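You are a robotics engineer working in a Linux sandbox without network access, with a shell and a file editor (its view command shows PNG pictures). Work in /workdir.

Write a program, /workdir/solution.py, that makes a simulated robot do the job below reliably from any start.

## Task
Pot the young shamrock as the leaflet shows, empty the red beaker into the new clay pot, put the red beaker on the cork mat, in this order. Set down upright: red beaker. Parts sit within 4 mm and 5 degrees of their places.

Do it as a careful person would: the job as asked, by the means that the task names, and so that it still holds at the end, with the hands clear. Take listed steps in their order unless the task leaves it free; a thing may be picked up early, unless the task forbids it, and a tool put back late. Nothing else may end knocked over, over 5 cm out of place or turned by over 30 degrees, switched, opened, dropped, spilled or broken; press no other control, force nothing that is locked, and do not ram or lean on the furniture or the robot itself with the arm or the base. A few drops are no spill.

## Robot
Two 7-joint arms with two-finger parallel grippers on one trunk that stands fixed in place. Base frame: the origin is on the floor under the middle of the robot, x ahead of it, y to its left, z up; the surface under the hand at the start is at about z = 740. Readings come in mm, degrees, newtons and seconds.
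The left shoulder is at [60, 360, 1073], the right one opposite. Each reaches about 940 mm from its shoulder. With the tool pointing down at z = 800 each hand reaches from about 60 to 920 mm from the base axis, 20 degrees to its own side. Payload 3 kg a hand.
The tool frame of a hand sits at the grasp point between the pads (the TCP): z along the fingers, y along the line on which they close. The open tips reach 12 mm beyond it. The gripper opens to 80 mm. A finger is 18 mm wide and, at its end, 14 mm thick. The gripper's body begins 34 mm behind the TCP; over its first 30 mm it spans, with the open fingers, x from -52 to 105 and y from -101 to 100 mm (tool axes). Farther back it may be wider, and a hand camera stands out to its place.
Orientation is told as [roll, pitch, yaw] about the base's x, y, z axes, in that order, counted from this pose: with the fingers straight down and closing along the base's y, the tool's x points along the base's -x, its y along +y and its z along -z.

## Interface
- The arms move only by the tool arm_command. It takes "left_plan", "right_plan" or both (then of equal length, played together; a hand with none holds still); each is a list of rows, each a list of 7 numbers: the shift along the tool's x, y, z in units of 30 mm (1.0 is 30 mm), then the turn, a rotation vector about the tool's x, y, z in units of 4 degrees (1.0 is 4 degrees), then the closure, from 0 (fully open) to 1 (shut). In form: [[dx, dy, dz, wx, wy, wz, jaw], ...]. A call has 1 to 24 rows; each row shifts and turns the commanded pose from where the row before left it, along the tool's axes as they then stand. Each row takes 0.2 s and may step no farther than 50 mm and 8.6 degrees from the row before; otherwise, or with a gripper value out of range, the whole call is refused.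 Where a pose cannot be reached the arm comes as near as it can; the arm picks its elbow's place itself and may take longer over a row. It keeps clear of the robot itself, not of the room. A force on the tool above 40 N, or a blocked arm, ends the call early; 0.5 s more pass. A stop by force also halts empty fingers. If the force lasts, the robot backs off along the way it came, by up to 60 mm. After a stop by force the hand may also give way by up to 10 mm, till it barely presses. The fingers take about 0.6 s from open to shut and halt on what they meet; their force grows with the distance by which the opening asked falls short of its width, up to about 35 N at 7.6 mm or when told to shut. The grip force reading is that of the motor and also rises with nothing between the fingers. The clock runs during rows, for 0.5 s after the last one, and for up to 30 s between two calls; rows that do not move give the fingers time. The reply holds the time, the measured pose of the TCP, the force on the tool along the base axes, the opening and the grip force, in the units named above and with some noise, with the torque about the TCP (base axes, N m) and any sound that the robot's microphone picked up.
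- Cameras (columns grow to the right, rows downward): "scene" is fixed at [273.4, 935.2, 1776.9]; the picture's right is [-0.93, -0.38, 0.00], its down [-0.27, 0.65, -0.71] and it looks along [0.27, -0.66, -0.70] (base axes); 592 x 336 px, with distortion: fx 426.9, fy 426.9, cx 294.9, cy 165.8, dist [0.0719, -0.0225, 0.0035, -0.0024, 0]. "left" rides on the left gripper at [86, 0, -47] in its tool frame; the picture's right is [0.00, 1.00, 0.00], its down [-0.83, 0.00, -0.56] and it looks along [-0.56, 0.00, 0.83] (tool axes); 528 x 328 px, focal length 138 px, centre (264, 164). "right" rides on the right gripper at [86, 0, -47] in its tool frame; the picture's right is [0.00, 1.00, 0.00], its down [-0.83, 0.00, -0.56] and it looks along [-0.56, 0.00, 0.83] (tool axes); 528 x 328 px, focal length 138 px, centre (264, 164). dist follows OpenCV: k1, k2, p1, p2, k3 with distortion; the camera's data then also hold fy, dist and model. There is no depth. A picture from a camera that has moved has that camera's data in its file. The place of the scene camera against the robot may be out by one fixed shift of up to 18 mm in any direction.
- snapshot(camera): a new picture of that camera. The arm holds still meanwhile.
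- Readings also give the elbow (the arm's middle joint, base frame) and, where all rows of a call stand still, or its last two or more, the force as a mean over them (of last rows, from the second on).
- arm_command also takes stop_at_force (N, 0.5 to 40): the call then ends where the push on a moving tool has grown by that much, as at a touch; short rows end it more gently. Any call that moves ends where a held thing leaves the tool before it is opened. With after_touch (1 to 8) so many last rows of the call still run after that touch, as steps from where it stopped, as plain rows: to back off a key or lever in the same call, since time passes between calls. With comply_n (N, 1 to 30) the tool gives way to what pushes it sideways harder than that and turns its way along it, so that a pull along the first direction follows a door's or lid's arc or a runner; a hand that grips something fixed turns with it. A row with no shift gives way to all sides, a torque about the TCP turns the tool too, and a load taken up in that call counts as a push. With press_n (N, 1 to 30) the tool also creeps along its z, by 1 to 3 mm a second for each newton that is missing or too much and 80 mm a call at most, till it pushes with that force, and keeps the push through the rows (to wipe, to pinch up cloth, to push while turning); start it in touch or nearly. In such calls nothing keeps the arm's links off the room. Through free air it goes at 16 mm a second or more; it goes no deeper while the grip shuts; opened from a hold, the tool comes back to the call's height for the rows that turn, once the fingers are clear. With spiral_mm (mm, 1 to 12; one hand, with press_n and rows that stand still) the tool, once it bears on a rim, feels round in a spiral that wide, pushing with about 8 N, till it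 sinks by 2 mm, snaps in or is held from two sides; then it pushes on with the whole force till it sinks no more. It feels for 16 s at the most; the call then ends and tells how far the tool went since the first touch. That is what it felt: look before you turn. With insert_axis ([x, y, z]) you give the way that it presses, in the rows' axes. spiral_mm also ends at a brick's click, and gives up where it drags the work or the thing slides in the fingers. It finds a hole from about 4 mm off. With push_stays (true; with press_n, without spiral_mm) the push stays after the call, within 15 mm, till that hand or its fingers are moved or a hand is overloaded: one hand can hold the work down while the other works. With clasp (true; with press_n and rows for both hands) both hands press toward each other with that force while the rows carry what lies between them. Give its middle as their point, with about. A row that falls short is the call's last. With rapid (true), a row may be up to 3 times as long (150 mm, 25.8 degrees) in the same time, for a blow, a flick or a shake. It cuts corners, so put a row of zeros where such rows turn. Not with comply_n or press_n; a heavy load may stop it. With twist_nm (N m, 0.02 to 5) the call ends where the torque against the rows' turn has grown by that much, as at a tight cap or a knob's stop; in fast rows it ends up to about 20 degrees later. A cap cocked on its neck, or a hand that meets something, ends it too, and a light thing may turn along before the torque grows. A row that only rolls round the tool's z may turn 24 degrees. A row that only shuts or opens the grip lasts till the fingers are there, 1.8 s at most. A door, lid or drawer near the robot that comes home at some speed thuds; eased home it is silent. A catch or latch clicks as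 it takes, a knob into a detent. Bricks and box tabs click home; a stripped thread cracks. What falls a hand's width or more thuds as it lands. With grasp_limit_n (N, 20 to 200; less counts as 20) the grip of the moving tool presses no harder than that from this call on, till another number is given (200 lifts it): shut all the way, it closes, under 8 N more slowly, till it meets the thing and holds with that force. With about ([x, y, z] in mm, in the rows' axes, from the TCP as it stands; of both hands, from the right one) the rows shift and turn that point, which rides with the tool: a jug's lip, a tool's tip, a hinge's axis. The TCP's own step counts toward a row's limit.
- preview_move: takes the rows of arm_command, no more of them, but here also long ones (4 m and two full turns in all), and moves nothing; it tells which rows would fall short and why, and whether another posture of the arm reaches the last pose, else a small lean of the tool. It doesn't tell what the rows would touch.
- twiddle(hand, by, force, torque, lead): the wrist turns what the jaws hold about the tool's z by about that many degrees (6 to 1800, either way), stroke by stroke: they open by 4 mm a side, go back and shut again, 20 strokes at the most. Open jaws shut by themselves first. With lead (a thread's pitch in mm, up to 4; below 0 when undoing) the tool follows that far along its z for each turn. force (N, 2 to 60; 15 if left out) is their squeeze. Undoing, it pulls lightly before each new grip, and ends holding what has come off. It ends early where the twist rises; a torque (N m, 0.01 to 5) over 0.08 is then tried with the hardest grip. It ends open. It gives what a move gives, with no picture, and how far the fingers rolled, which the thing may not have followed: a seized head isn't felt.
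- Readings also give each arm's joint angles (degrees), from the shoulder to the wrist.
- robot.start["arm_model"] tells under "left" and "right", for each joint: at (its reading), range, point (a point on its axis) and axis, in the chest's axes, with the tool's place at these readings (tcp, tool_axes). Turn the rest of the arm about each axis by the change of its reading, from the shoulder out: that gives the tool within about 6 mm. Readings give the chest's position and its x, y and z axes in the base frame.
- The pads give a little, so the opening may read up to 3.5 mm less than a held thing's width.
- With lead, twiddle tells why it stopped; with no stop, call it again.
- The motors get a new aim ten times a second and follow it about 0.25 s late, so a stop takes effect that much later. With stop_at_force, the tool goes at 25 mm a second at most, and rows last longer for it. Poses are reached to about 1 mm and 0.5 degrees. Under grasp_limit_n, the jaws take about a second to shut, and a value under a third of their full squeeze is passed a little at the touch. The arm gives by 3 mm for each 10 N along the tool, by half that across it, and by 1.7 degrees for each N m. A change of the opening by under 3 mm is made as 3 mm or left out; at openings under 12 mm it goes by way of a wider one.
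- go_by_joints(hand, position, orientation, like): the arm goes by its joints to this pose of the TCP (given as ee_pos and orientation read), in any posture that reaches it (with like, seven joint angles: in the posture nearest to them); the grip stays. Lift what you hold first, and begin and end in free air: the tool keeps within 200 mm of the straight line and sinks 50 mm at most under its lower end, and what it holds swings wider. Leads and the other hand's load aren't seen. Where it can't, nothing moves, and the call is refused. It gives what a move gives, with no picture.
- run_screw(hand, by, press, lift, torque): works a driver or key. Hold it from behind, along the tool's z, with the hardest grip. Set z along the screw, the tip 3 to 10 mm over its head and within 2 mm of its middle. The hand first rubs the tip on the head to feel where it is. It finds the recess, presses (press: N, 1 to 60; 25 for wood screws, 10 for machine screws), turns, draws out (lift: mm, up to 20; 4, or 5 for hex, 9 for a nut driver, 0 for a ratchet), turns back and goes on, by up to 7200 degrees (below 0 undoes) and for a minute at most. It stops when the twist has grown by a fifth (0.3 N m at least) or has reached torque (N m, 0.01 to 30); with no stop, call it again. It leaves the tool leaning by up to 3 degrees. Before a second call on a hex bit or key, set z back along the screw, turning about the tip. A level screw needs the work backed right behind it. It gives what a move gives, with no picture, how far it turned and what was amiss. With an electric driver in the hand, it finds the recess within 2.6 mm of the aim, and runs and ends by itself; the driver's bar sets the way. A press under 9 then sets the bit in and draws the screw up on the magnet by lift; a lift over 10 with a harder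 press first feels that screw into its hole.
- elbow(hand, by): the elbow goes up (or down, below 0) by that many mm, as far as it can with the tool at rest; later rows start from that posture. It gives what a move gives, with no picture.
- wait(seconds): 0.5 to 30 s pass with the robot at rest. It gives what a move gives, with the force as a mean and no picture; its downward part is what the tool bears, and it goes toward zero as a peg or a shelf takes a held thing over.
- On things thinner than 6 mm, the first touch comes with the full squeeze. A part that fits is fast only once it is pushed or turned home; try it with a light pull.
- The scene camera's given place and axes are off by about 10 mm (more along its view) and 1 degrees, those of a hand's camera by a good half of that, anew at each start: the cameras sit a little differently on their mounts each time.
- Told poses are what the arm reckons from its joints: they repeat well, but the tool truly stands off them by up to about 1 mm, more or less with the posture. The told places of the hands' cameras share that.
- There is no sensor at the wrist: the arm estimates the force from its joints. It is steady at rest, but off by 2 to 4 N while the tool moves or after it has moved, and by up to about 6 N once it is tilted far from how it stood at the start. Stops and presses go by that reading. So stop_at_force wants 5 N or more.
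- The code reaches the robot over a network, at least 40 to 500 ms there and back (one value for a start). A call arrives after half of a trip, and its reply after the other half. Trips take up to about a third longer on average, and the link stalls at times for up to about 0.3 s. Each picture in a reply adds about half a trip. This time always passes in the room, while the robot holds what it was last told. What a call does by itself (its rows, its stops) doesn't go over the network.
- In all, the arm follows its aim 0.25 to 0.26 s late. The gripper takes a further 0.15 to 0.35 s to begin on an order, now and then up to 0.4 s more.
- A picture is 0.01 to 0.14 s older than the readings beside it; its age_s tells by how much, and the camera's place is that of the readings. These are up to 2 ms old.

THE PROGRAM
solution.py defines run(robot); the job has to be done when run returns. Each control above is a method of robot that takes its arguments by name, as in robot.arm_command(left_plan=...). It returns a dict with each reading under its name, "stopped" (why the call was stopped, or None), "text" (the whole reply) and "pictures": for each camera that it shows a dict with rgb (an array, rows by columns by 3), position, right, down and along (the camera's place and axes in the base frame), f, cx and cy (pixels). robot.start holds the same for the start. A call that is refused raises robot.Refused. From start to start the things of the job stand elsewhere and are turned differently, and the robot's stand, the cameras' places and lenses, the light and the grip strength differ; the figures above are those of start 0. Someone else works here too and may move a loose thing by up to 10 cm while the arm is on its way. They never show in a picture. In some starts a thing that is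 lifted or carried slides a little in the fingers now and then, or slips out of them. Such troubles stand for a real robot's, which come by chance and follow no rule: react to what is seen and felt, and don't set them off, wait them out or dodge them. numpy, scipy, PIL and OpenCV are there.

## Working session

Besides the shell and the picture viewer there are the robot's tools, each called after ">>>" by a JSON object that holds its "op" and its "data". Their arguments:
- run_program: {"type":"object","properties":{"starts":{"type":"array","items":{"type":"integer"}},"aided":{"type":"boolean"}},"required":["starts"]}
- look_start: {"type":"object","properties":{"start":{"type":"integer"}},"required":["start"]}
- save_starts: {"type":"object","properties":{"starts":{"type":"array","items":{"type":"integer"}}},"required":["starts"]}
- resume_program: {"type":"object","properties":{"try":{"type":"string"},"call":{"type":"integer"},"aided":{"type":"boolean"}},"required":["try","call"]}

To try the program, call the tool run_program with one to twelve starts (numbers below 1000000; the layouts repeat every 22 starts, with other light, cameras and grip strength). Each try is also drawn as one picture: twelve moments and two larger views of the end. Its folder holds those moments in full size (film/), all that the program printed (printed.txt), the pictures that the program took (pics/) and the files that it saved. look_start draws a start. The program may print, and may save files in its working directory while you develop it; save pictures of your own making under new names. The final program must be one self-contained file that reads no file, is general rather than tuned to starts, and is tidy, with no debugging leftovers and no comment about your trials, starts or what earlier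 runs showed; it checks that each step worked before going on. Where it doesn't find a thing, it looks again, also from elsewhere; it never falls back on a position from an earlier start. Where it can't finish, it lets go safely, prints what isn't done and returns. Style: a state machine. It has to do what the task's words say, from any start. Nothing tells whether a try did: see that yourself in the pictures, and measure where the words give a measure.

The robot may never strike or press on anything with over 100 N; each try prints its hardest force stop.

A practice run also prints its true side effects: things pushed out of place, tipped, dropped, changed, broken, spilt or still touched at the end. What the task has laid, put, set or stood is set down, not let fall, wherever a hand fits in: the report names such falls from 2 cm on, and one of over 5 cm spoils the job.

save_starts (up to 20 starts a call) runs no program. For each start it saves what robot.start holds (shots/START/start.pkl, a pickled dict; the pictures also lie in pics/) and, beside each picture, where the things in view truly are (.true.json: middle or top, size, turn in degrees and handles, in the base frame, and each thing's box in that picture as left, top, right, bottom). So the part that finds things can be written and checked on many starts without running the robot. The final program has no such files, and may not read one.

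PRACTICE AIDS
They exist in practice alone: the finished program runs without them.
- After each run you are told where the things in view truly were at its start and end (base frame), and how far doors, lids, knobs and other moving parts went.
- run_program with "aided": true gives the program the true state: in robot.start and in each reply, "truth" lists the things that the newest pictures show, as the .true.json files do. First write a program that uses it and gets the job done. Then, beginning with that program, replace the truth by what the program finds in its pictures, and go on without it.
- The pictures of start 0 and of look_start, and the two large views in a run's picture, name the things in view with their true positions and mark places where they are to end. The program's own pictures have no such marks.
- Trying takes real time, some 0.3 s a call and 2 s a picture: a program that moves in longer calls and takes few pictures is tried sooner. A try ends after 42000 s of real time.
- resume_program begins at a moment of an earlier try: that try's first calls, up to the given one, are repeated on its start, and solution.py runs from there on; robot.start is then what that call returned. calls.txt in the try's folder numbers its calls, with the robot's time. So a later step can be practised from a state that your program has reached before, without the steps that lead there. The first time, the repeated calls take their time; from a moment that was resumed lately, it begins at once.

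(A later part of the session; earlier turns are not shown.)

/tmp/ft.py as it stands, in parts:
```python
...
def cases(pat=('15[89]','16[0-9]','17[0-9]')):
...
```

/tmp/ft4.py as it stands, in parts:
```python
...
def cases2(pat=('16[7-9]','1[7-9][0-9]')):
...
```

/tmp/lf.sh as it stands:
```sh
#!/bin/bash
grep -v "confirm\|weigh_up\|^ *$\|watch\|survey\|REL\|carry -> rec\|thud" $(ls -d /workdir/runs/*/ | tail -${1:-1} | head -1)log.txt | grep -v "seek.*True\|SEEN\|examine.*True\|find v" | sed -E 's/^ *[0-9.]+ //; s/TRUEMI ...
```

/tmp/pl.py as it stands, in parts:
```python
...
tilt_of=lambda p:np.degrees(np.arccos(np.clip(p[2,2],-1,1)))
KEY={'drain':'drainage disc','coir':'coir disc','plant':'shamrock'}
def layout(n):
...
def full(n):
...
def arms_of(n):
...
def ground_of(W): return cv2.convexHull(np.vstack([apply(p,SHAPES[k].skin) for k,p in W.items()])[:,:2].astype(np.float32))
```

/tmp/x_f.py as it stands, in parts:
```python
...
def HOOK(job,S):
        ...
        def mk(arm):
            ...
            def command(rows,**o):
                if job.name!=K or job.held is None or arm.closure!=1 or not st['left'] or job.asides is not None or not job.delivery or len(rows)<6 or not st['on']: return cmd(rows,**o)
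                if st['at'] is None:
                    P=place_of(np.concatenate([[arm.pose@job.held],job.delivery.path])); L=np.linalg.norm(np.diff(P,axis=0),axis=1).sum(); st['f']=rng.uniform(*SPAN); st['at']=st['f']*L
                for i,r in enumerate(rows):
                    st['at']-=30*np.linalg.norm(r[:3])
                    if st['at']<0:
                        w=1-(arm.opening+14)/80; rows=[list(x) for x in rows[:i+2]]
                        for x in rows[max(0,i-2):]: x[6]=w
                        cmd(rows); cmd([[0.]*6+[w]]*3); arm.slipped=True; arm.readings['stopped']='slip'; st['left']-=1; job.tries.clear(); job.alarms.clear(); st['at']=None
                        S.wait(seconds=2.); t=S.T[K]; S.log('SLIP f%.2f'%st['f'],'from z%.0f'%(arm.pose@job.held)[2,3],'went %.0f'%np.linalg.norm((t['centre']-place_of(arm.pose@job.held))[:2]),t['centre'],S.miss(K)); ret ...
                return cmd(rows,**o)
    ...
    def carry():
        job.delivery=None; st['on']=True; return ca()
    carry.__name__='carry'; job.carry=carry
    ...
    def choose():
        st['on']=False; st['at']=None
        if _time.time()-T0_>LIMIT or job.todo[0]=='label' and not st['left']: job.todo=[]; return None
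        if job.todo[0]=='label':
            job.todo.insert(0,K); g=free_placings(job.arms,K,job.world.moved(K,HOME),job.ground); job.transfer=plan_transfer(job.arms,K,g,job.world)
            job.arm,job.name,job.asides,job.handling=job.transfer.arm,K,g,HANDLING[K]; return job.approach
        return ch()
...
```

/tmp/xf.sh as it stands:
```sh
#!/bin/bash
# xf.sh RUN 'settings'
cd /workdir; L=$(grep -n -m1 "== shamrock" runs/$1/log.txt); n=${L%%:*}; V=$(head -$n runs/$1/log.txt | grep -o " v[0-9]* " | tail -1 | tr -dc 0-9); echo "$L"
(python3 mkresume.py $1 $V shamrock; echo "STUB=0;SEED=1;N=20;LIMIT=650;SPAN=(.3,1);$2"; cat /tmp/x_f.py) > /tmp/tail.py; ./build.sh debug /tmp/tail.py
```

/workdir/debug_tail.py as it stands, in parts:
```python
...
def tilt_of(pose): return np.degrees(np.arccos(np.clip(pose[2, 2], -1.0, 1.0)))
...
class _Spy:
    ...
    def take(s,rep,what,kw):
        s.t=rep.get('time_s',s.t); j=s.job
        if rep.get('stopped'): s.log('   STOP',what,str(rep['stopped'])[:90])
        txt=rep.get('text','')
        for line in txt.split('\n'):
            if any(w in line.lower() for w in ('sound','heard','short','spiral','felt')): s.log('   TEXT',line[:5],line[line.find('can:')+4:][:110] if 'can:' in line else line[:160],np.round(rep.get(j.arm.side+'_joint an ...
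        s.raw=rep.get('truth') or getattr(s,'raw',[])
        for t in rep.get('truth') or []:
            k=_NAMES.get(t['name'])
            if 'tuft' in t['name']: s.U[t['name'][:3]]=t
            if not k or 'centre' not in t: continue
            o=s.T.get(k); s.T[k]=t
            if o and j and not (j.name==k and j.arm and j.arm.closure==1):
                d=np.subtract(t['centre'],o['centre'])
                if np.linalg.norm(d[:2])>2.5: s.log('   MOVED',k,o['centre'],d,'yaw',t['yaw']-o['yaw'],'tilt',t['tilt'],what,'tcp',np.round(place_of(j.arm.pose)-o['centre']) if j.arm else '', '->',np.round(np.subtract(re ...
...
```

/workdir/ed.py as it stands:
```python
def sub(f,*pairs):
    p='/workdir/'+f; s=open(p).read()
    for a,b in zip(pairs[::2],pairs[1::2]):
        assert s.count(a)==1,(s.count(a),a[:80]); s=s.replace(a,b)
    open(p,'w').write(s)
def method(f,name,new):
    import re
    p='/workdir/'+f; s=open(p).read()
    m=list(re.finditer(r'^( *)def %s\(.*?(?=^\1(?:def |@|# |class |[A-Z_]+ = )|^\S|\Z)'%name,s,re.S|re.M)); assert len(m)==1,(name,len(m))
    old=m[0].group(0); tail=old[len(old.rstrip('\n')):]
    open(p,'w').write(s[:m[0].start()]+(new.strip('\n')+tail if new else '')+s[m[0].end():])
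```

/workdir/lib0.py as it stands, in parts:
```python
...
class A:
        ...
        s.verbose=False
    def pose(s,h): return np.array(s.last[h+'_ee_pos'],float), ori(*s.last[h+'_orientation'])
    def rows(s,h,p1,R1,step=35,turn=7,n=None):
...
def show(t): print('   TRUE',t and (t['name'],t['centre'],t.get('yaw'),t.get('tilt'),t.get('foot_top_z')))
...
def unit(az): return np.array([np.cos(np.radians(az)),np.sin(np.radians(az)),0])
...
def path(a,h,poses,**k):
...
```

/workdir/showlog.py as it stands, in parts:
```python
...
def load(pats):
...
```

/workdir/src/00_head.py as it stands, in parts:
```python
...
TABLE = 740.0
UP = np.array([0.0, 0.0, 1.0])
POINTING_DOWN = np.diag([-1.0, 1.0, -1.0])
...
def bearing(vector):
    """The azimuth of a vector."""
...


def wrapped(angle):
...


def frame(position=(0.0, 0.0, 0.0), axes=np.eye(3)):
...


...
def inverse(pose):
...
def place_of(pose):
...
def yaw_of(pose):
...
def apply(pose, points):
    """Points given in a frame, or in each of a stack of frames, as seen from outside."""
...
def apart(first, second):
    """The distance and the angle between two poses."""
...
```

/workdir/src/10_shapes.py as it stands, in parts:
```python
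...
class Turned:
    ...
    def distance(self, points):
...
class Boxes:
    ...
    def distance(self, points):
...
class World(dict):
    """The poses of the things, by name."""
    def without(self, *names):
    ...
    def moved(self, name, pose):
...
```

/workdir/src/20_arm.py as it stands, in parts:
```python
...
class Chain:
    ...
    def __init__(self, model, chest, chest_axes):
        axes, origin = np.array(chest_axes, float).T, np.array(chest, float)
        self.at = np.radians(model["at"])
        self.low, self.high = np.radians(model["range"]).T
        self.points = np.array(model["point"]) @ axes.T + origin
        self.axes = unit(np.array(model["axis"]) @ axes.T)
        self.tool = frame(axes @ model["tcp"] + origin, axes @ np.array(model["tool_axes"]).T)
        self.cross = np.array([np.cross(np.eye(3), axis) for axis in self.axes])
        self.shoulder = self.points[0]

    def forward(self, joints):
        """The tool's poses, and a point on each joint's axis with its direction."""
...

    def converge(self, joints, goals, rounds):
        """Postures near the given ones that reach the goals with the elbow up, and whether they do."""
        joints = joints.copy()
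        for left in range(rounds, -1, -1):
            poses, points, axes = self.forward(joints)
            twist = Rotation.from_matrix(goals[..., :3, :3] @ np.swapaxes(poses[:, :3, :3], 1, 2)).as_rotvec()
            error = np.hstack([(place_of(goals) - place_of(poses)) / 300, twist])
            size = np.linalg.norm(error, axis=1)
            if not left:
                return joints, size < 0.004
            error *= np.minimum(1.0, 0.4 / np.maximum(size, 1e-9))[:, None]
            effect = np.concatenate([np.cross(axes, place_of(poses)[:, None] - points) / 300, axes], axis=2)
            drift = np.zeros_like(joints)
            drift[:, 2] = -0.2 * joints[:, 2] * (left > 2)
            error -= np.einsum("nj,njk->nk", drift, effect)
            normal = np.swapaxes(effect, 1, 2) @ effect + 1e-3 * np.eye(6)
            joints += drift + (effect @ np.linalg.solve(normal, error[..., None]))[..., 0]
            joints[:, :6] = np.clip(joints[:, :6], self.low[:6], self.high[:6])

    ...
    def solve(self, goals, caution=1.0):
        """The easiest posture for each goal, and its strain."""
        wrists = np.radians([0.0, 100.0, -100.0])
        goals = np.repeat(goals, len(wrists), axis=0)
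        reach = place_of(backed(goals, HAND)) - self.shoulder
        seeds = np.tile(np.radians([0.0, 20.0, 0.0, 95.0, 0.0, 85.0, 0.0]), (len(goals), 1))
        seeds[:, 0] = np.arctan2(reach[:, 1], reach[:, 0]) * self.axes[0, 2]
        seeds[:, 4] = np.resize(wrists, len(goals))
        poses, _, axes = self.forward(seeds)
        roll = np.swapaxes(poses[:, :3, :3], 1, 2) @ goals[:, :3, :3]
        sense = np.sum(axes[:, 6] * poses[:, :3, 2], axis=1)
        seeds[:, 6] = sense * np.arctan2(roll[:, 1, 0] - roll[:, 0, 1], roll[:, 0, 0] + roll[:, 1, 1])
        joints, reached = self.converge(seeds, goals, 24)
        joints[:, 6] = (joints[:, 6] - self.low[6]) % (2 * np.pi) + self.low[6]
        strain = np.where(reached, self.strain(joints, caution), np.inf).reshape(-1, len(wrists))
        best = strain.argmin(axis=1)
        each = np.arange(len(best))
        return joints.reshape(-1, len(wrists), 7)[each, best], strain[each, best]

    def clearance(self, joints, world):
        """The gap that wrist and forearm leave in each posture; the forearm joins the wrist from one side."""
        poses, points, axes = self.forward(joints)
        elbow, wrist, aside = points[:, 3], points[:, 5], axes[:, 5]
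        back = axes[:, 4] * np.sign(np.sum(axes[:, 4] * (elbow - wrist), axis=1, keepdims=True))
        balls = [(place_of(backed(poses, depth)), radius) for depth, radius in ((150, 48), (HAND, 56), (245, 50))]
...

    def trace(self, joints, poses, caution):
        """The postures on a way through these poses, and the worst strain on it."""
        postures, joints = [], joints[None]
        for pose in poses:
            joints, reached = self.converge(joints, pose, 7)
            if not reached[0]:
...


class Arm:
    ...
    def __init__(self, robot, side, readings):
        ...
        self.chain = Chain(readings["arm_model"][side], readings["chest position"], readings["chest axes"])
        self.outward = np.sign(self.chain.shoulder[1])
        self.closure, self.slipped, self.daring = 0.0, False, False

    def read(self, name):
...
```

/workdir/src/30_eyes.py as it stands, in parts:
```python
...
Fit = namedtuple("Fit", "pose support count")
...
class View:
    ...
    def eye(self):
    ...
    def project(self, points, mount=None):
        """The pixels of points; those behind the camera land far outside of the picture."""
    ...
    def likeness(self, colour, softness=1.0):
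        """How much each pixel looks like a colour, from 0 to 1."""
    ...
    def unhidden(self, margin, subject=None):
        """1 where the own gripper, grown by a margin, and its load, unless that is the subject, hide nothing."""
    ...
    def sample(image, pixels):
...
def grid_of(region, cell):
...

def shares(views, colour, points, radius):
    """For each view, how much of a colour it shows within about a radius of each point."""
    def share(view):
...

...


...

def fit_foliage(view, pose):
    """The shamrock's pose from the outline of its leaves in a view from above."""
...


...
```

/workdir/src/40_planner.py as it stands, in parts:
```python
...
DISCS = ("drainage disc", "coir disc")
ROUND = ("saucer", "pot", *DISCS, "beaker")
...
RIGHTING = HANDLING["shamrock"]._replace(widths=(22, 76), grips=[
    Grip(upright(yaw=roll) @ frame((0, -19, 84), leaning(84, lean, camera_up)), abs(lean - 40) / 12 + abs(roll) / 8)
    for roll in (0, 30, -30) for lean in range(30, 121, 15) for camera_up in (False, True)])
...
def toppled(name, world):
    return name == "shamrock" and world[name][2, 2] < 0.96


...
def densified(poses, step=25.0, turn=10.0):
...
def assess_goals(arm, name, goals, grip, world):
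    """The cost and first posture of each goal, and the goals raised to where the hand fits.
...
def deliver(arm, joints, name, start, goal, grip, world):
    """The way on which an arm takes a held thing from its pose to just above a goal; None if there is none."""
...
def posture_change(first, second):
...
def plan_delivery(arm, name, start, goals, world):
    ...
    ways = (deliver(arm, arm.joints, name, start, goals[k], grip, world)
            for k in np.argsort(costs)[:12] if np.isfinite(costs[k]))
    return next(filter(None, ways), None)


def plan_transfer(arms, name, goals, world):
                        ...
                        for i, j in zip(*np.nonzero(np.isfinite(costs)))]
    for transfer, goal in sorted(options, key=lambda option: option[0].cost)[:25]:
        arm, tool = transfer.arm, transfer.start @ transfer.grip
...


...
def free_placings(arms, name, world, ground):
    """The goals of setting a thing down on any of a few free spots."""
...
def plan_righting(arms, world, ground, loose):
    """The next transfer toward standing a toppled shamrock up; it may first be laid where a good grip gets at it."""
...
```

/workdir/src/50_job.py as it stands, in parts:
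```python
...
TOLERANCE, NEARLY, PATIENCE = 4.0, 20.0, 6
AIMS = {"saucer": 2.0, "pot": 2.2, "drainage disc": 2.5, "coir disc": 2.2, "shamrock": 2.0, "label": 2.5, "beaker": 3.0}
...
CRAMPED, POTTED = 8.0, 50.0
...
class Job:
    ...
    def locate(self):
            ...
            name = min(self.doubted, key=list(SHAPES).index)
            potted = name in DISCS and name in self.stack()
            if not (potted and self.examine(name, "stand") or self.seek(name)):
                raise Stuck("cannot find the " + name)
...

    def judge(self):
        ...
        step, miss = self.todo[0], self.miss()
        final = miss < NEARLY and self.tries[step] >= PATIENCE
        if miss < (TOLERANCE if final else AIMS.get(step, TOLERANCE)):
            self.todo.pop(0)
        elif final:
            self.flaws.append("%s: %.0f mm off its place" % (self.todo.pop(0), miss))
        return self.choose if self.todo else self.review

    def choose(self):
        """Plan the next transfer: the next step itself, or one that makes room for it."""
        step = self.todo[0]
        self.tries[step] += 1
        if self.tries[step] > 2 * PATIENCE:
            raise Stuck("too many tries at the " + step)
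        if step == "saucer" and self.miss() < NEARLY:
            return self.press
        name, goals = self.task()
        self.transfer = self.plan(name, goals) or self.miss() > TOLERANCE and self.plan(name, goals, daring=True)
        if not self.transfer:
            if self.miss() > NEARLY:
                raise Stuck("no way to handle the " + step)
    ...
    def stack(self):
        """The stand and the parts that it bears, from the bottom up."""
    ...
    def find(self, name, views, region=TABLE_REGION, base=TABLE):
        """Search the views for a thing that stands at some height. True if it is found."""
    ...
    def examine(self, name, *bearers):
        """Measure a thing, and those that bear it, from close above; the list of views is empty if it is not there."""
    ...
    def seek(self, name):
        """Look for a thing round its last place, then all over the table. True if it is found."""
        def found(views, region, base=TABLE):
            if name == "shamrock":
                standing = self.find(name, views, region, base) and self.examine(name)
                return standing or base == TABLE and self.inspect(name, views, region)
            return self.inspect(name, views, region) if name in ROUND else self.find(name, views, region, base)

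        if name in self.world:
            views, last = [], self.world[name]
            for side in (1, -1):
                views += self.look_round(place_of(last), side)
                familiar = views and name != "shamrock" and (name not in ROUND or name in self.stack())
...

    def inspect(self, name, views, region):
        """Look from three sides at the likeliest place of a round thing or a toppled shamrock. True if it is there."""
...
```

View /workdir/tmp/a.png

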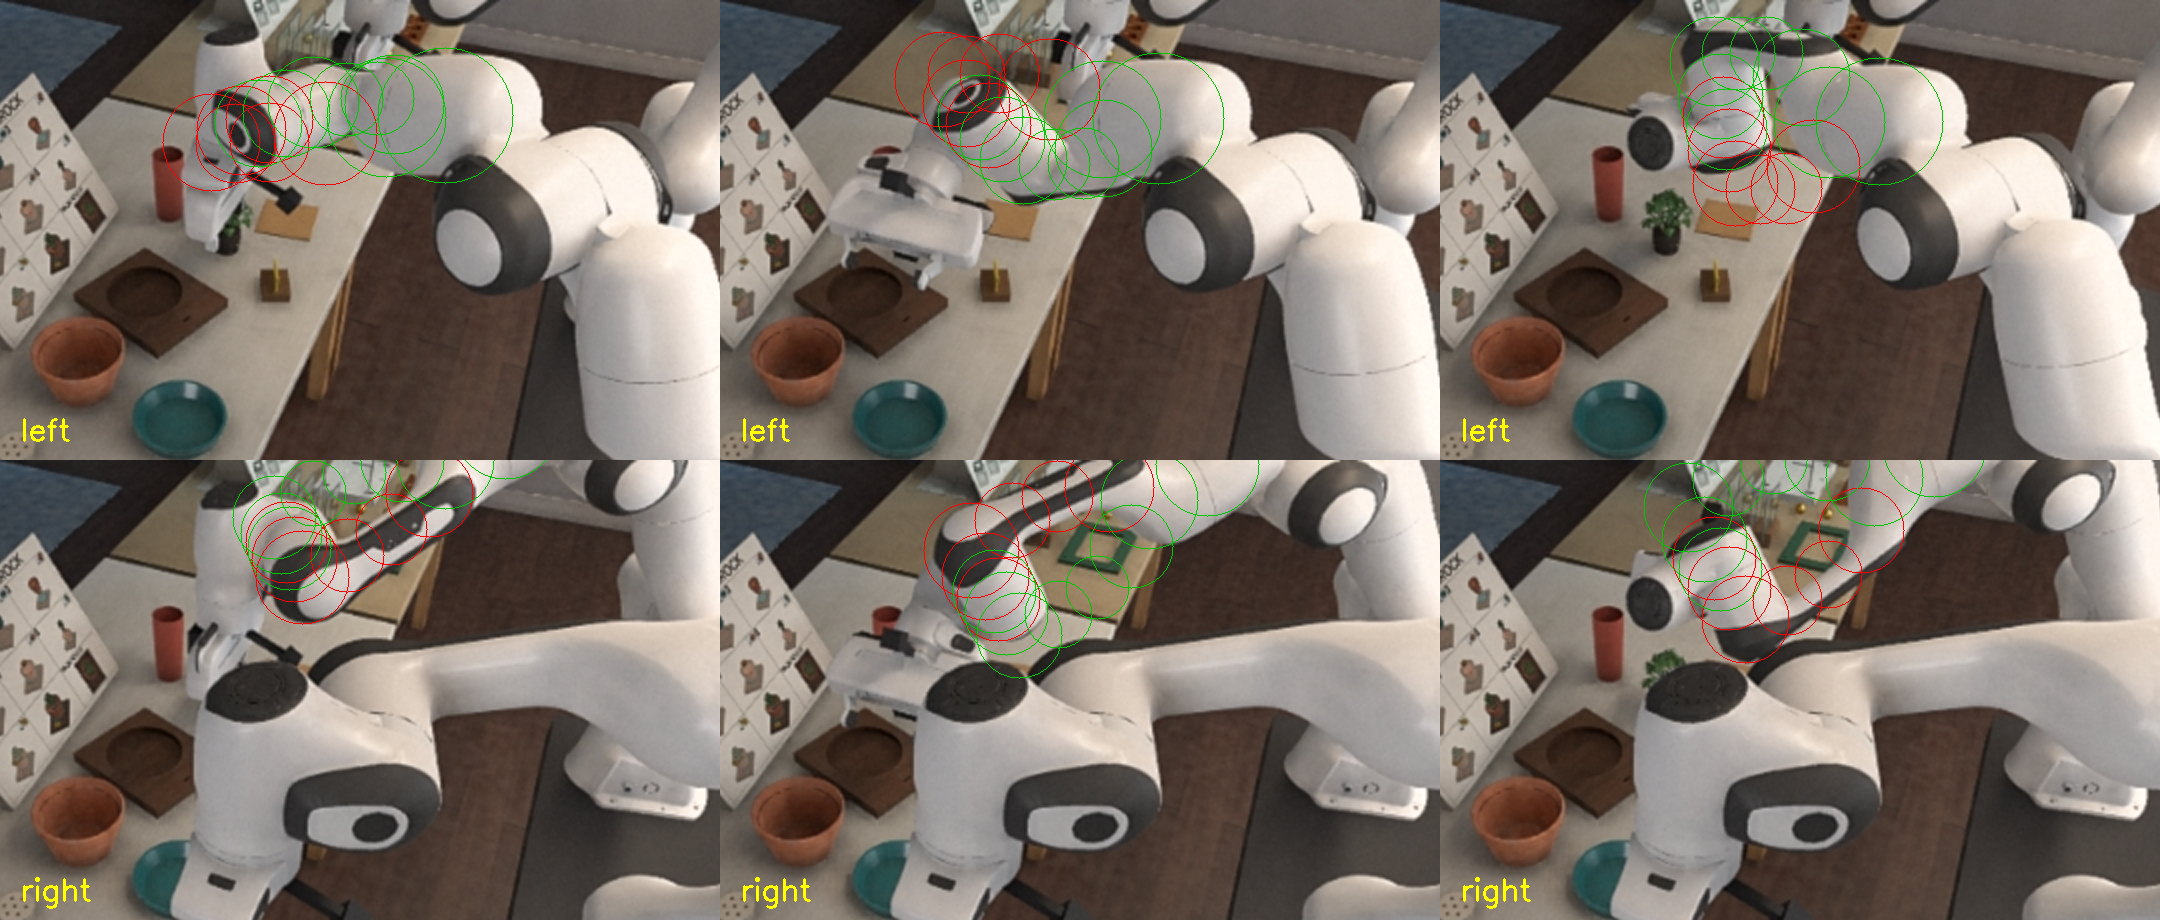

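```bash
cd /workdir && python3 - <<'E'
import sys; sys.path.insert(0,'/workdir')
from ed import *
sub('src/20_arm.py','''        self.shoulder = self.points[0]
''','''        self.shoulder = self.points[0]
        self.outward = np.sign(self.shoulder[1])
''')
sub('src/20_arm.py','''        elbow, wrist, aside = points[:, 3], points[:, 5], axes[:, 5]
''','''        elbow, wrist, aside = points[:, 3], points[:, 5], -self.outward * axes[:, 5]
''')
sub('src/20_arm.py','''the forearm joins the wrist from one side."""''','''the forearm joins the wrist from the inner side."""''')
sub('src/20_arm.py','''        self.outward = np.sign(self.chain.shoulder[1])
''','''        self.outward = self.chain.outward
''')
E
cat > /tmp/j4.py <<'E'
exec(open('/tmp/pl.py').read())
def tr(c,j,T,k):
    j=j.copy()
    for g in T:
        for it in range(4):
            p,pt,ax=c.forward(j[None]); e=np.hstack([(g[:3,3]-p[0,:3,3])/300,Rotation.from_matrix(g[:3,:3]@p[0,:3,:3].T).as_rotvec()])
            J=np.concatenate([np.cross(ax[0],p[0,:3,3]-pt[0])/300,ax[0]],axis=1).T
            j=j+J.T@np.linalg.solve(J@J.T+1e-6*np.eye(6),e)
    return j
A={a.side:a for a in arms_of(0)}; rows=[]
for r in sorted(glob.glob('/workdir/runs/156_*/')):
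    D=[{k:v for k,v in pickle.load(open(f,'rb')).items() if k in('joints','tool','side','load')} for f in sorted(glob.glob(r+'v*.pkl'))]
    for i,(a,b) in enumerate(zip(D,D[1:])):
        if a['side']==b['side'] and a['load'] and list(a['load'])==list(b['load']) and apart(a['tool'],b['tool'])[1]>8:
            c=A[a['side']].chain; T=densified([a['tool'],b['tool']],8,3); P,_=c.trace(a['joints'],densified([a['tool'],b['tool']]),.3)
            rows.append((r[-5:-1],i+1,list(a['load'])[0][:4],*np.round(apart(a['tool'],b['tool'])).astype(int),int(np.degrees(a['joints'][2])),int(np.degrees(b['joints'][2])),int(np.degrees(tr(c,a['joints'],T,0)[2])),None if P is None else int(np.degrees(P[-1,2]))))
R=[r for r in rows if r[-1] is not None]
print(len(rows),len(R),'minnorm err',np.percentile([abs(r[-2]-r[-3]) for r in R],[50,75,90,97]),'drift err',np.percentile([abs(r[-1]-r[-3]) for r in R],[50,75,90,97]))
for r in sorted(R,key=lambda r:-abs(r[-2]-r[-3]))[:12]: print(*r)
E
python3 /tmp/j4.py
```

```text
191 188 minnorm err [1. 1. 2. 3.] drift err [15.  26.  38.3 41. ]
t382 109 beak 129 156 21 1 29 0
1050 124 beak 97 154 2 22 39 3
1028 111 beak 74 153 -3 -9 -5 -1
1044 115 beak 74 153 54 27 30 -1
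1049 64 sham 235 56 0 9 12 2
1049 110 beak 74 154 45 23 26 -1
1051 96 beak 74 154 50 24 27 -1
1028 65 sham 230 43 -3 18 20 7
1028 100 beak 29 14 2 0 -2 -1
1044 96 beak 215 21 28 25 27 0
1044 97 beak 42 80 25 43 41 1
1049 90 beak 27 120 23 25 23 0
```

```bash
cd /workdir && cat /tmp/pl1.py; mkdir -p tmp/bak170 && cp src/* tmp/bak170/
```

```text
exec(open('/tmp/pl.py').read())
for n in map(int,sys.argv[1:]):
    W=full(n); arms=arms_of(n); G=ground_of(W); s='%d '%n; t0=time.time()
    if not workable(arms,W,W['stand']):
        T=plan_stand(arms,W,G)
        if T: g=T.goals[0,0]; s+='STAND %s %.0fmm %.0fdeg '%(T.arm.side[0],*apart(g,W['stand'])); W['stand']=g
        else: s+='STAND NONE '
        s+='(%.0fs) '%(time.time()-t0)
    todo=list(SEATS)+['soil','beaker']
    for i,name in enumerate(todo):
        t0=time.time(); thing='beaker' if name=='soil' else name
        goal=W['stand']@SEATS[name] if name in SEATS else shifted(W['mat'],UP*5.6)
        goals=pourings(W) if name=='soil' else seatings(name,goal)
        s+=name[:4]+':'
        for _ in range(6):
            T=plan_step(arms,thing,goals,W,G,[k for k in todo[i:][::-1] if k not in('soil','label')])
            if not T: s+='NONE'; break
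            gi=[k for k,g in enumerate(HANDLING[T.name].grips) if np.allclose(g.tool,T.grip)]
            s+='%s%d=%.0f'%(T.arm.side[0],gi[0],T.cost)
            if T.goals is goals:
                if name=='soil':
                    c,q,_=assess_goals(T.arm,'beaker',goals,T.grip,W); c+=posture_change(q,T.joints)
                    k=next(k for k in np.argsort(c) if deliver(T.arm,T.joints,'beaker',T.start,goals[k],T.grip,W)); s+=str(POURS[k]).replace(' ','')
                break
            W[T.name]=T.goals[0,0]; s+='[%s>%d,%d]'%(T.name[:2],*place_of(W[T.name])[:2])
        s+=' '+('(%.0fs) '%(time.time()-t0) if time.time()-t0>8 else '')
        if name!='soil': W[name]=goal
    print(s,flush=True)
```

```bash
cd /workdir && (python3 /tmp/pl1.py $(seq 0 2 21) > /tmp/p0.txt 2>&1 & python3 /tmp/pl1.py $(seq 1 2 21) > /tmp/p1.txt 2>&1; wait); sort -n /tmp/p0.txt /tmp/p1.txt | sed 's/([0-9]*s) //g' > /tmp/before.txt
python3 - <<'E'
import sys; sys.path.insert(0,'/workdir')
from ed import *
sub('src/20_arm.py','''    def converge(self, joints, goals, rounds):
        """Postures near the given ones that reach the goals with the elbow up, and whether they do."""''','''    def converge(self, joints, goals, rounds, elbow_up):
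        """Postures near the given ones that reach the goals, if asked with the elbow up, and whether they do."""''')
sub('src/20_arm.py','joints[:, 2] * (left > 2)','joints[:, 2] * (elbow_up and left > 2)')
sub('src/20_arm.py','self.converge(seeds, goals, 24)','self.converge(seeds, goals, 24, elbow_up=True)')
sub('src/20_arm.py','self.converge(joints, pose, 7)','self.converge(joints, pose, 5, elbow_up=False)')
sub('src/20_arm.py','''"""The postures on a way through these poses, and the worst strain on it."""''','''"""The postures on a way through poses, and the worst strain on it. The arm moves its joints the least it can."""''')
E
(python3 /tmp/pl1.py $(seq 0 2 21) > /tmp/p0.txt 2>&1 & python3 /tmp/pl1.py $(seq 1 2 21) > /tmp/p1.txt 2>&1; wait); sort -n /tmp/p0.txt /tmp/p1.txt | sed 's/([0-9]*s) //g' > /tmp/after.txt; diff /tmp/before.txt /tmp/after.txt | grep '^[<>]' | sort -k2,2n -s | sed 's/drai:[^ ]* coir:[^ ]* //' ; grep -c . /tmp/after.txt; python3 /tmp/j4.py | head -1
```

```text
Still running in the background as job /tmp/bash_jobs.1000/ec5483b001c9 (pid 10977).
```

```bash
cat /tmp/bash_jobs.1000/ec5483b001c9/stdout | cut -c1-220; cat /tmp/bash_jobs.1000/ec5483b001c9/stderr | tail -5
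```

```text
< 8 sauc:l1=6 pot:l1=3 sham:r2=5 labe:l0=8 soil:r0=5(120,-60,65) beak:r0=3 
> 8 sauc:l1=6 pot:l1=3 sham:r2=5 labe:l6=9 soil:r0=5(120,-60,65) beak:r0=3 
22
191 188 minnorm err [1. 1. 2. 3.] drift err [1. 1. 2. 3.]
```

```bash
cd /workdir && grep "#406 weigh\|#392 choose" runs/168*/log.txt | cut -c1-150; cat > /tmp/r168b.py <<'E'
exec(open('/tmp/pl.py').read())
d=pickle.load(open('/workdir/runs/168_start1044/v%03d.pkl'%int(sys.argv[1]),'rb')); K='shamrock'
arms=arms_of(0); W=World(d['world']); a=arms[d['side']=='right']; G=ground_of(full(10))
a.readings[a.side+'_joint angles']=np.degrees(d['joints']); a.readings[a.side+'_ee_pos']=place_of(d['tool']); a.readings[a.side+'_orientation']=Rotation.from_matrix(d['tool'][:3,:3]@POINTING_DOWN).as_euler('xyz',degrees=True); a.closure=1
st=d['load'][K]; grip=inverse(st)@d['tool']; print(np.round(np.degrees(d['joints'])),np.round(place_of(st)),bearing(st[:3,2]))
goals=free_placings([a],K,W.moved(K,st),G); c,j,g=assess_goals(a,K,goals,grip,W); print(np.isfinite(c).sum(),len(c))
c+=posture_change(j,a.joints)+np.linalg.norm(place_of(g[:,0]-st),axis=1)/100
for k in np.argsort(c)[:40]:
    if np.isfinite(c[k]): print(np.round(place_of(g[k,0])),int(wrapped(yaw_of(g[k,0])-yaw_of(st))),'%.1f'%c[k],bool(deliver(a,a.joints,K,st,g[k],grip,W)),end=' | ')
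for x in arms: x.closure=0
print(); W[K]=W[K]; t0=time.time(); T=plan_righting(arms,W,G,['beaker']); print(time.time()-t0,T.arm.side,T.cost,[np.allclose(g.tool,T.grip) for g in RIGHTING.grips].index(True),T.goals[0,0,2,2])
E
python3 /tmp/r168b.py $(grep "#406 weigh" runs/168*/log.txt | grep -o " v[0-9]* " | tr -dc 0-9)
```

```text
1119.8 #392 choose == shamrock: shamrock right grip100 cost6 ASIDE [700. 120. 740.] (15s cpu)
1157.7 #406 weigh_up v128 True o56.0 priore(-4.4,-7.3,-9.7 y-4 t79/83) s0.71/83 e(-14.4,-1.4,-30.2 y-4 t79/83) 
[ 37.  48.   9.  91. -84.  47. -49.] [723.  64. 779.] 160.20112364547506
93 192
[680.  80. 740.] -160 4.3 False | [700. 140. 740.] -160 4.6 False | [700. 140. 740.] -145 4.8 False | [640. 120. 740.] -160 4.8 False | [640.  40. 740.] -160 5.2 False | [640.  40. 740.] -175 5.3 False | [620. 180. 740.] -160 5.3 False | [680.  80. 740.] 169 5.4 False | [680.  80. 740.] -145 5.4 False | [640. 120. 740.] -145 5.4 False | [600.  80. 740.] -160 5.4 False | [620. 180. 740.] -145 5.4 False | [680.  80. 740.] -175 5.5 False | [580. 140. 740.] -160 5.6 False | [700. 140. 740.] -175 5.7 False | [680.  80. 740.] -55 5.7 True | [640. 120. 740.] -175 5.8 False | [700. 140. 740.] -55 5.8 True | [680.  80. 740.] -70 5.9 True | [640. 120. 740.] -25 5.9 True | [580. 140. 740.] -145 6.0 False | [640.  40. 740.] 169 6.1 False | [700. 140. 740.] -70 6.1 True | [640. 120. 740.] 169 6.1 False | [600.  80. 740.] -10 6.1 True | [700. 140. 740.] 169 6.2 False | [640. 120. 740.] -55 6.2 True | [640. 120. 740.] -40 6.2 True | [640.  40. 740.] -55 6.2 True | [700. 140. 740.] -85 6.3 False | [700. 140. 740.] -130 6.3 False | [620. 180. 740.] -175 6.3 False | [600.  80. 740.] -175 6.4 False | [600.  80. 740.] -25 6.4 True | [600.  80. 740.] -40 6.4 True | [640. 120. 740.] -70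 6.5 True | [580. 140. 740.] -175 6.5 False | [580. 140. 740.] -10 6.5 True | [640.  40. 740.] -40 6.5 True | [680.  80. 740.] -85 6.6 True | 
14.74746322631836 right 5.828406904978195 0 1.0
```

```bash
cd /workdir && python3 - <<'E'
import sys; sys.path.insert(0,'/workdir')
from ed import *
sub('src/40_planner.py','np.argsort(costs)[:12]','np.argsort(costs)[:40]')
sub('src/40_planner.py','key=lambda option: option[0].cost)[:25]:','key=lambda option: option[0].cost)[:50]:')
sub('src/50_job.py','''        final = miss < NEARLY and self.tries[step] >= PATIENCE
        if miss < (TOLERANCE if final else AIMS.get(step, TOLERANCE)):
            self.todo.pop(0)
        elif final:
            self.flaws.append("%s: %.0f mm off its place" % (self.todo.pop(0), miss))
        return self.choose if self.todo else self.review
''','''        final = miss < NEARLY and self.tries[step] >= PATIENCE
        if miss < (TOLERANCE if final else AIMS.get(step, TOLERANCE)):
            self.todo.pop(0)
        elif final:
            self.flaws.append("%s: %.0f mm off its place" % (self.todo.pop(0), miss))
        elif step == "shamrock" and self.handling is RIGHTING and POTTED < miss < np.inf:
            # It stands again, but its fall may have shifted the parts below its place.
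            self.todo[:0], self.handling = ("pot", "coir disc"), None
        else:
            return self.choose
        return self.proceed

    def proceed(self):
        """Turn to the next step. A part that is in the stack already is measured afresh."""
        if not self.todo or self.todo[0] not in self.stack():
            return self.choose if self.todo else self.review
        self.doubted.add(self.todo[0])
        return self.locate
''')
sub('src/50_job.py','''            potted = name in DISCS and name in self.stack()
            if not (potted and self.examine(name, "stand") or self.seek(name)):''','''            stacked = name in ("pot", *DISCS) and name in self.stack()
            if not (stacked and self.examine(name, "stand") or self.seek(name)):''')
E
sed -i "s/if _time.time()-T0_>LIMIT or job.todo\[0\]=='label' and not st\['left'\]/if job.todo[0]=='label' and (_time.time()-T0_>LIMIT or not st['left'])/; s/or not st\['left'\] or job.asides is not None/or not st['left'] or _time.time()-T0_>LIMIT or job.asides is not None/" /tmp/x_f.py
/tmp/xf.sh 156_start1049 'STUB=0;SEED=2;SPAN=(.5,1);N=20;LIMIT=600'
```

```text
96:393.7 #189 choose == shamrock: shamrock right grip0 cost4  (0s cpu)
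2107 solution.py
```

>>> {"op": "resume_program", "data": {"try": "156_start1049", "call": 189, "aided": true}}

```text
start 1049: the program ran to its end; ended at 824 s after 282 calls; force stops 0; side effects: none; picture: runs/170_start1049/film.png
truly, at the start (base frame, mm): wooden pot stand middle [812.0, -82.0, 750.0], turned -110.0 degrees; yellow name label middle [609.0, -144.0, 769.0], turned -70.0 degrees; glazed saucer middle [604.0, 166.0, 753.0], turned 111.0 degrees; new clay pot middle [829.0, 148.0, 783.0], turned -73.0 degrees; drainage disc middle [755.0, 321.0, 746.0], turned 152.0 degrees; coir disc middle [630.0, 384.0, 747.0], turned 109.0 degrees; young shamrock middle [803.0, -316.0, 763.0], turned 89.0 degrees; red beaker middle [762.0, -401.0, 810.0], turned 75.0 degrees; cork mat top [651.0, -374.0, 745.0], turned -86.0 degrees; little label block middle [609.0, -144.0, 750.0], turned -70.0 degrees
truly, at the end (base frame, mm): wooden pot stand middle [786.0, -96.0, 750.0], turned -110.0 degrees; yellow name label middle [609.0, -144.0, 769.0], turned -70.0 degrees; glazed saucer middle [800.0, -103.0, 760.0], turned 106.0 degrees; new clay pot middle [798.0, -105.0, 795.0], turned -94.0 degrees; coir disc middle [805.0, -113.0, 777.0], turned 43.0 degrees; young shamrock middle [771.0, -105.0, 805.0], turned 87.0 degrees; red beaker middle [762.0, -401.0, 810.0], turned 75.0 degrees; cork mat top [651.0, -374.0, 745.0], turned -86.0 degrees; cork mat middle [651.0, -374.0, 743.0], turned -86.0 degrees
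truly, parts that move: first young leaf tuft turns from -45 (shut) to 60 (open) degrees: 0 at the start, -5.2 to 1.1 on the way, -1.9 at the end; second young leaf tuft turns from -45 (shut) to 60 (open) degrees: 0 at the start, -22.5 to 0.2 on the way, 0.2 at the end; fifth young leaf tuft turns from -45 (shut) to 60 (open) degrees: 0 at the start, -35.6 to 0 on the way, -0.7 at the end; third young leaf tuft turns from -45 (shut) to 60 (open) degrees: 0 at the start, -0.1 to 0.8 on the way, 0.1 at the end; fourth young leaf tuft turns from -45 (shut) to 60 (open) degrees: 0 at the start, -19.1 to 0.4 on the way, -0.4 at the end
Stopped: cannot find the shamrock
shamrock: not done
label: not done
soil: not done
beaker: not done
```

```bash
/tmp/lf.sh | grep -v "MOVED S\|examine"
```

```text
#0 choose == S: S right grip0 cost4  
#15 grasp open 34.8 -> carry
#23 SLIP f0.98 from z855 went 26 [774.0, -96.0, 807.0] (4.1,-27.3) z780 tilt8
#23 set_down -> recover goal z784 (4.1,-27.3) z780 tilt8 
#35 choose == S: S right grip0 cost3  
#48    MOVED drainage disc [801.0, -102.0, 765.0] [ 2. -4.  0.] yaw 0.0 tilt 0
#48    MOVED coir disc [799.0, -102.0, 778.0] [ 3. -4. -1.] yaw 0.0 tilt 0
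#48 grasp open 44.8 -> recover
#60 choose == S: S right grip0 cost3  
#70    MOVED pot [801.0, -101.0, 795.0] [-3. -3.  0.] yaw -1.0 tilt 0
#70    MOVED drainage disc [803.0, -106.0, 765.0] [ 1. -5.  0.] yaw 0.0 tilt 0
#70    MOVED coir disc [802.0, -106.0, 777.0] [ 1. -5.  1.] yaw 0.0 tilt 0
#70 grasp open 41.4 -> recover
#79 choose == S: S right grip0 cost2  
#91 grasp open 38.9 -> carry
#97    MOVED coir disc [804.0, -111.0, 777.0] [-1. -4.  0.] yaw 1.0 tilt 0
#99 SLIP f0.97 from z850 went 26 [797.0, -129.0, 807.0] (27.2,5.6) z784 tilt0
#99 set_down -> recover goal z784 (27.2,5.6) z784 tilt0 
#108 choose == S: S right grip0 cost3  
#123 grasp open 30.3 -> carry
#126 SLIP f0.53 from z853 went 30 [801.0, -91.0, 807.0] (-9.8,-3.6) z784 tilt0
#138 choose == S: S left grip1 cost3  
#155 grasp open 37.4 -> carry
#161 SLIP f0.54 from z820 went 12 [796.0, -91.0, 807.0] (-8.1,-8.3) z784 tilt0
#161 set_down -> recover goal z784 (-8.1,-8.3) z784 tilt0 
#175 choose == S: S left grip1 cost3  
#192 grasp open 37.4 -> carry
#198 SLIP f0.92 from z818 went 13 [793.0, -91.0, 807.0] (-7.1,-11.1) z784 tilt0
#198 set_down -> recover goal z784 (-7.1,-11.1) z784 tilt0 
#212 choose == S: S right grip0 cost3  
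#224 grasp open 34.0 -> carry
#230    MOVED coir disc [802.0, -113.0, 777.0] [3. 0. 0.] yaw 1.0 tilt 0
#232 SLIP f0.87 from z821 went 28 [771.0, -105.0, 805.0] (13.6,-27.0) z775 tilt16
#232 set_down -> recover goal z784 (13.6,-27.0) z775 tilt16 
#247 inspect v73 INSPECT S False s0.02/4673 e(21.2,-26.8,0.2 y-36 t47/16) 
#280 inspect v86 INSPECT S False s0.01/4672 e(26.7,-15.1,0.3 y-20 t47/16) 
#280 seek v86 S False e(-22.1,-8.9,1.5 y-87 t0/16) 
#282 END todo ['S', 'label', 'soil', 'soil', 'beaker'] [] sauc (1.8,-0.5) z746 tilt0 pot (4.4,-1.6) z752 tilt0 drai (6.7
```

```bash
cd /workdir && python3 - <<'E'
import sys; sys.path.insert(0,'/workdir')
from ed import *
s=open('src/30_eyes.py').read()
a=s.index('def shares('); b=s.index('def fit_foliage(')
s=s[:a]+'''def share(views, colour, points, radius):
    """How much of a colour the views show within about a radius of each point."""
    def cloud(view):
        size = radius * view.focal / np.linalg.norm(points.mean(axis=0) - view.eye)
        return cv2.GaussianBlur(view.likeness(colour) * view.unhidden(2), (0, 0), size / 2)

    return np.mean([view.sample(cloud(view), view.project(points)) for view in views], axis=0)


def fit_toppled(views, world, place):
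    """The pose of a shamrock that lies or leans near a place, from where its leaves and its root ball show."""
    points = place + grid_of([(-80, 81), (-80, 81), (20, 170)], 3.0).reshape(-1, 3)
    green = share(views, "leaves", points, 50)
    # The lowest leaves are lost in the shade, so the others seem too high.
    leaves = points[green.argmax()] - UP * 6
    # The ball rests on something, and may be hidden behind the leaves.
    balls = leaves + unit(grid_of([(-14.5, 15)] * 3, 1.0).reshape(-1, 3)) * (66, 66, 50)
    unrest = np.abs(world.distance(balls) - 26)
    balls = balls[unrest < unrest.min() + 6]
    ball = balls[np.argmax(share(views, "shamrock", balls, 25) + 0.9 * share(views, "leaves", balls, 25))]
    axis = unit(leaves - ball)
    level = unit(np.cross(axis, UP))
    pose = frame(ball - 23 * axis, np.column_stack([level, np.cross(axis, level), axis]))
    return Fit(pose, 2.5 * green.max(), len(balls))


'''+s[b:]
open('src/30_eyes.py','w').write(s)
sub('src/40_planner.py','world[name][2, 2] < 0.96','world[name][2, 2] < 0.9999')
E
cat > /tmp/ft6.py <<'E'
exec(open('/tmp/ft4.py').read().split("if __name__")[0])
for n,V,Q in [*cases(('162','166')),*cases2()]:
    place=apply(Q,UP[None]*85)[0]*(1,1,0)+UP*TABLE+(12,-10,0)
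    W=V[0].world.without('shamrock'); r=fit_toppled(V,W,place); P=r.pose
    print(n[:3]+n[-4:],'tilt %.0f/%.0f'%(tilt_of(P),tilt_of(Q)),'ang %.0f'%np.degrees(np.arccos(P[:3,2]@Q[:3,2])),'%.2f'%r.support,'h84',np.round(apply(inverse(P)@Q,UP[None]*84)[0]-UP*84))
E
python3 /tmp/ft6.py
```

```text
16251:7 tilt 75/77 ang 3 1.44 h84 [-4. -5. -1.]
1621:30 tilt 79/79 ang 1 1.13 h84 [-1. -5.  1.]
1621:47 tilt 73/77 ang 7 1.17 h84 [-0.  7. -4.]
1621:57 tilt 72/76 ang 8 1.20 h84 [ 3.  6. -3.]
1621:76 tilt 95/30 ang 103 1.15 h84 [  95. -182.  -35.]
16644:8 tilt 79/76 ang 4 1.08 h84 [ 1. -0. -6.]
16767:8 tilt 22/0 ang 22 1.89 h84 [-0. -8.  5.]
1677:19 tilt 69/64 ang 6 1.59 h84 [ 3.  6. -4.]
1677:22 tilt 69/64 ang 5 1.58 h84 [ 3.  6. -4.]
1677:35 tilt 52/64 ang 12 1.59 h84 [  3.   7. -12.]
1688:16 tilt 53/62 ang 9 1.60 h84 [  5.  10. -11.]
1688:35 tilt 49/53 ang 4 1.71 h84 [ 5.  2. -7.]
1688:53 tilt 71/78 ang 7 1.32 h84 [-0. -2. -3.]
1688:62 tilt 74/76 ang 3 1.36 h84 [-3. -5.  2.]
1688:79 tilt 59/64 ang 5 1.45 h84 [-0. -1. -0.]
1688:91 tilt 80/76 ang 5 0.98 h84 [ -1. -10.  -6.]
168:109 tilt 77/80 ang 4 1.22 h84 [ 1. -4. -1.]
168:115 tilt 79/80 ang 2 1.33 h84 [ 2. -7. -0.]
168:131 tilt 82/81 ang 4 1.32 h84 [-2. -8.  2.]
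168:144 tilt 80/79 ang 2 1.34 h84 [ 1. -7. -0.]
168:157 tilt 80/80 ang 4 1.33 h84 [ 1. -7. -1.]
1700:71 tilt 23/16 ang 18 2.12 h84 [ 0. -5.  3.]
1700:84 tilt 36/16 ang 20 2.09 h84 [-3. -9.  7.]
```

```bash
cd /workdir && python3 - <<'E'
import sys; sys.path.insert(0,'/workdir')
from ed import *
sub('src/50_job.py','''                return standing or base == TABLE and self.inspect(name, views, region)
''','''                # In the pot, it only stands straight near the middle.
                return standing or self.inspect(name, views, region) if base == TABLE else standing and name in self.stack()
''')
s=open('src/50_job.py').read()
a=s.index('        def found(views, region, base=TABLE):'); b=s.index('        if name in self.world:\n            views, last')
s=s[:a]+'''        def found(views, region, base=TABLE):
            if name != "shamrock":
                return self.inspect(name, views, region) if name in ROUND else self.find(name, views, region, base)
            standing = self.find(name, views, region, base) and self.examine(name)
            if base == TABLE:
                return standing or self.inspect(name, views, region)
            # In the pot, it stands straight only on the discs.
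            return standing and name in self.stack()

'''+s[b:]
open('src/50_job.py','w').write(s)
E
sed -i "s/job.delivery=None; st\['on'\]=True; return ca()/job.delivery=None; st['on']=job.name==K and job.todo[0]==K and job.miss()>60; return ca()/" /tmp/x_f.py
/tmp/xf.sh 156_start1049 'STUB=0;SEED=2;SPAN=(.5,1);N=20;LIMIT=600'
```

```text
96:393.7 #189 choose == shamrock: shamrock right grip0 cost4  (0s cpu)
2108 solution.py
```

>>> {"op": "resume_program", "data": {"try": "156_start1049", "call": 189, "aided": true}}

```text
start 1049: the program ran to its end; ended at 1521 s after 685 calls; force stops 0; side effects: rp shamrock on the floor; picture: runs/171_start1049/film.png
truly, at the start (base frame, mm): wooden pot stand middle [812.0, -82.0, 750.0], turned -110.0 degrees; yellow name label middle [609.0, -144.0, 769.0], turned -70.0 degrees; glazed saucer middle [604.0, 166.0, 753.0], turned 111.0 degrees; new clay pot middle [829.0, 148.0, 783.0], turned -73.0 degrees; drainage disc middle [755.0, 321.0, 746.0], turned 152.0 degrees; coir disc middle [630.0, 384.0, 747.0], turned 109.0 degrees; young shamrock middle [803.0, -316.0, 763.0], turned 89.0 degrees; red beaker middle [762.0, -401.0, 810.0], turned 75.0 degrees; cork mat top [651.0, -374.0, 745.0], turned -86.0 degrees; little label block middle [609.0, -144.0, 750.0], turned -70.0 degrees
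truly, at the end (base frame, mm): wooden pot stand middle [786.0, -96.0, 750.0], turned -110.0 degrees; yellow name label middle [608.0, -145.0, 769.0], turned -68.0 degrees; glazed saucer middle [800.0, -103.0, 759.0], turned 106.0 degrees; new clay pot middle [801.0, -100.0, 795.0], turned -93.0 degrees; coir disc middle [801.0, -102.0, 777.0], turned 40.0 degrees; young shamrock middle [326.0, -160.0, 27.0], turned -113.0 degrees; red beaker middle [762.0, -401.0, 810.0], turned 75.0 degrees; cork mat top [651.0, -374.0, 745.0], turned -86.0 degrees; cork mat middle [651.0, -374.0, 743.0], turned -86.0 degrees
truly, parts that move: first young leaf tuft turns from -45 (shut) to 60 (open) degrees: 0 at the start, -38.1 to 0 on the way, -9 at the end; fifth young leaf tuft turns from -45 (shut) to 60 (open) degrees: 0 at the start, -32.9 to 2.1 on the way, -13.6 at the end; second young leaf tuft turns from -45 (shut) to 60 (open) degrees: 0 at the start, -35.9 to 0.8 on the way, -19.5 at the end; third young leaf tuft turns from -45 (shut) to 60 (open) degrees: 0 at the start, -45 to 0.4 on the way, -0.9 at the end; fourth young leaf tuft turns from -45 (shut) to 60 (open) degrees: 0 at the start, -41.7 to 0.3 on the way, -39.9 at the end
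Stopped: cannot find the shamrock
shamrock: not done
label: not done
soil: not done
beaker: not done
```

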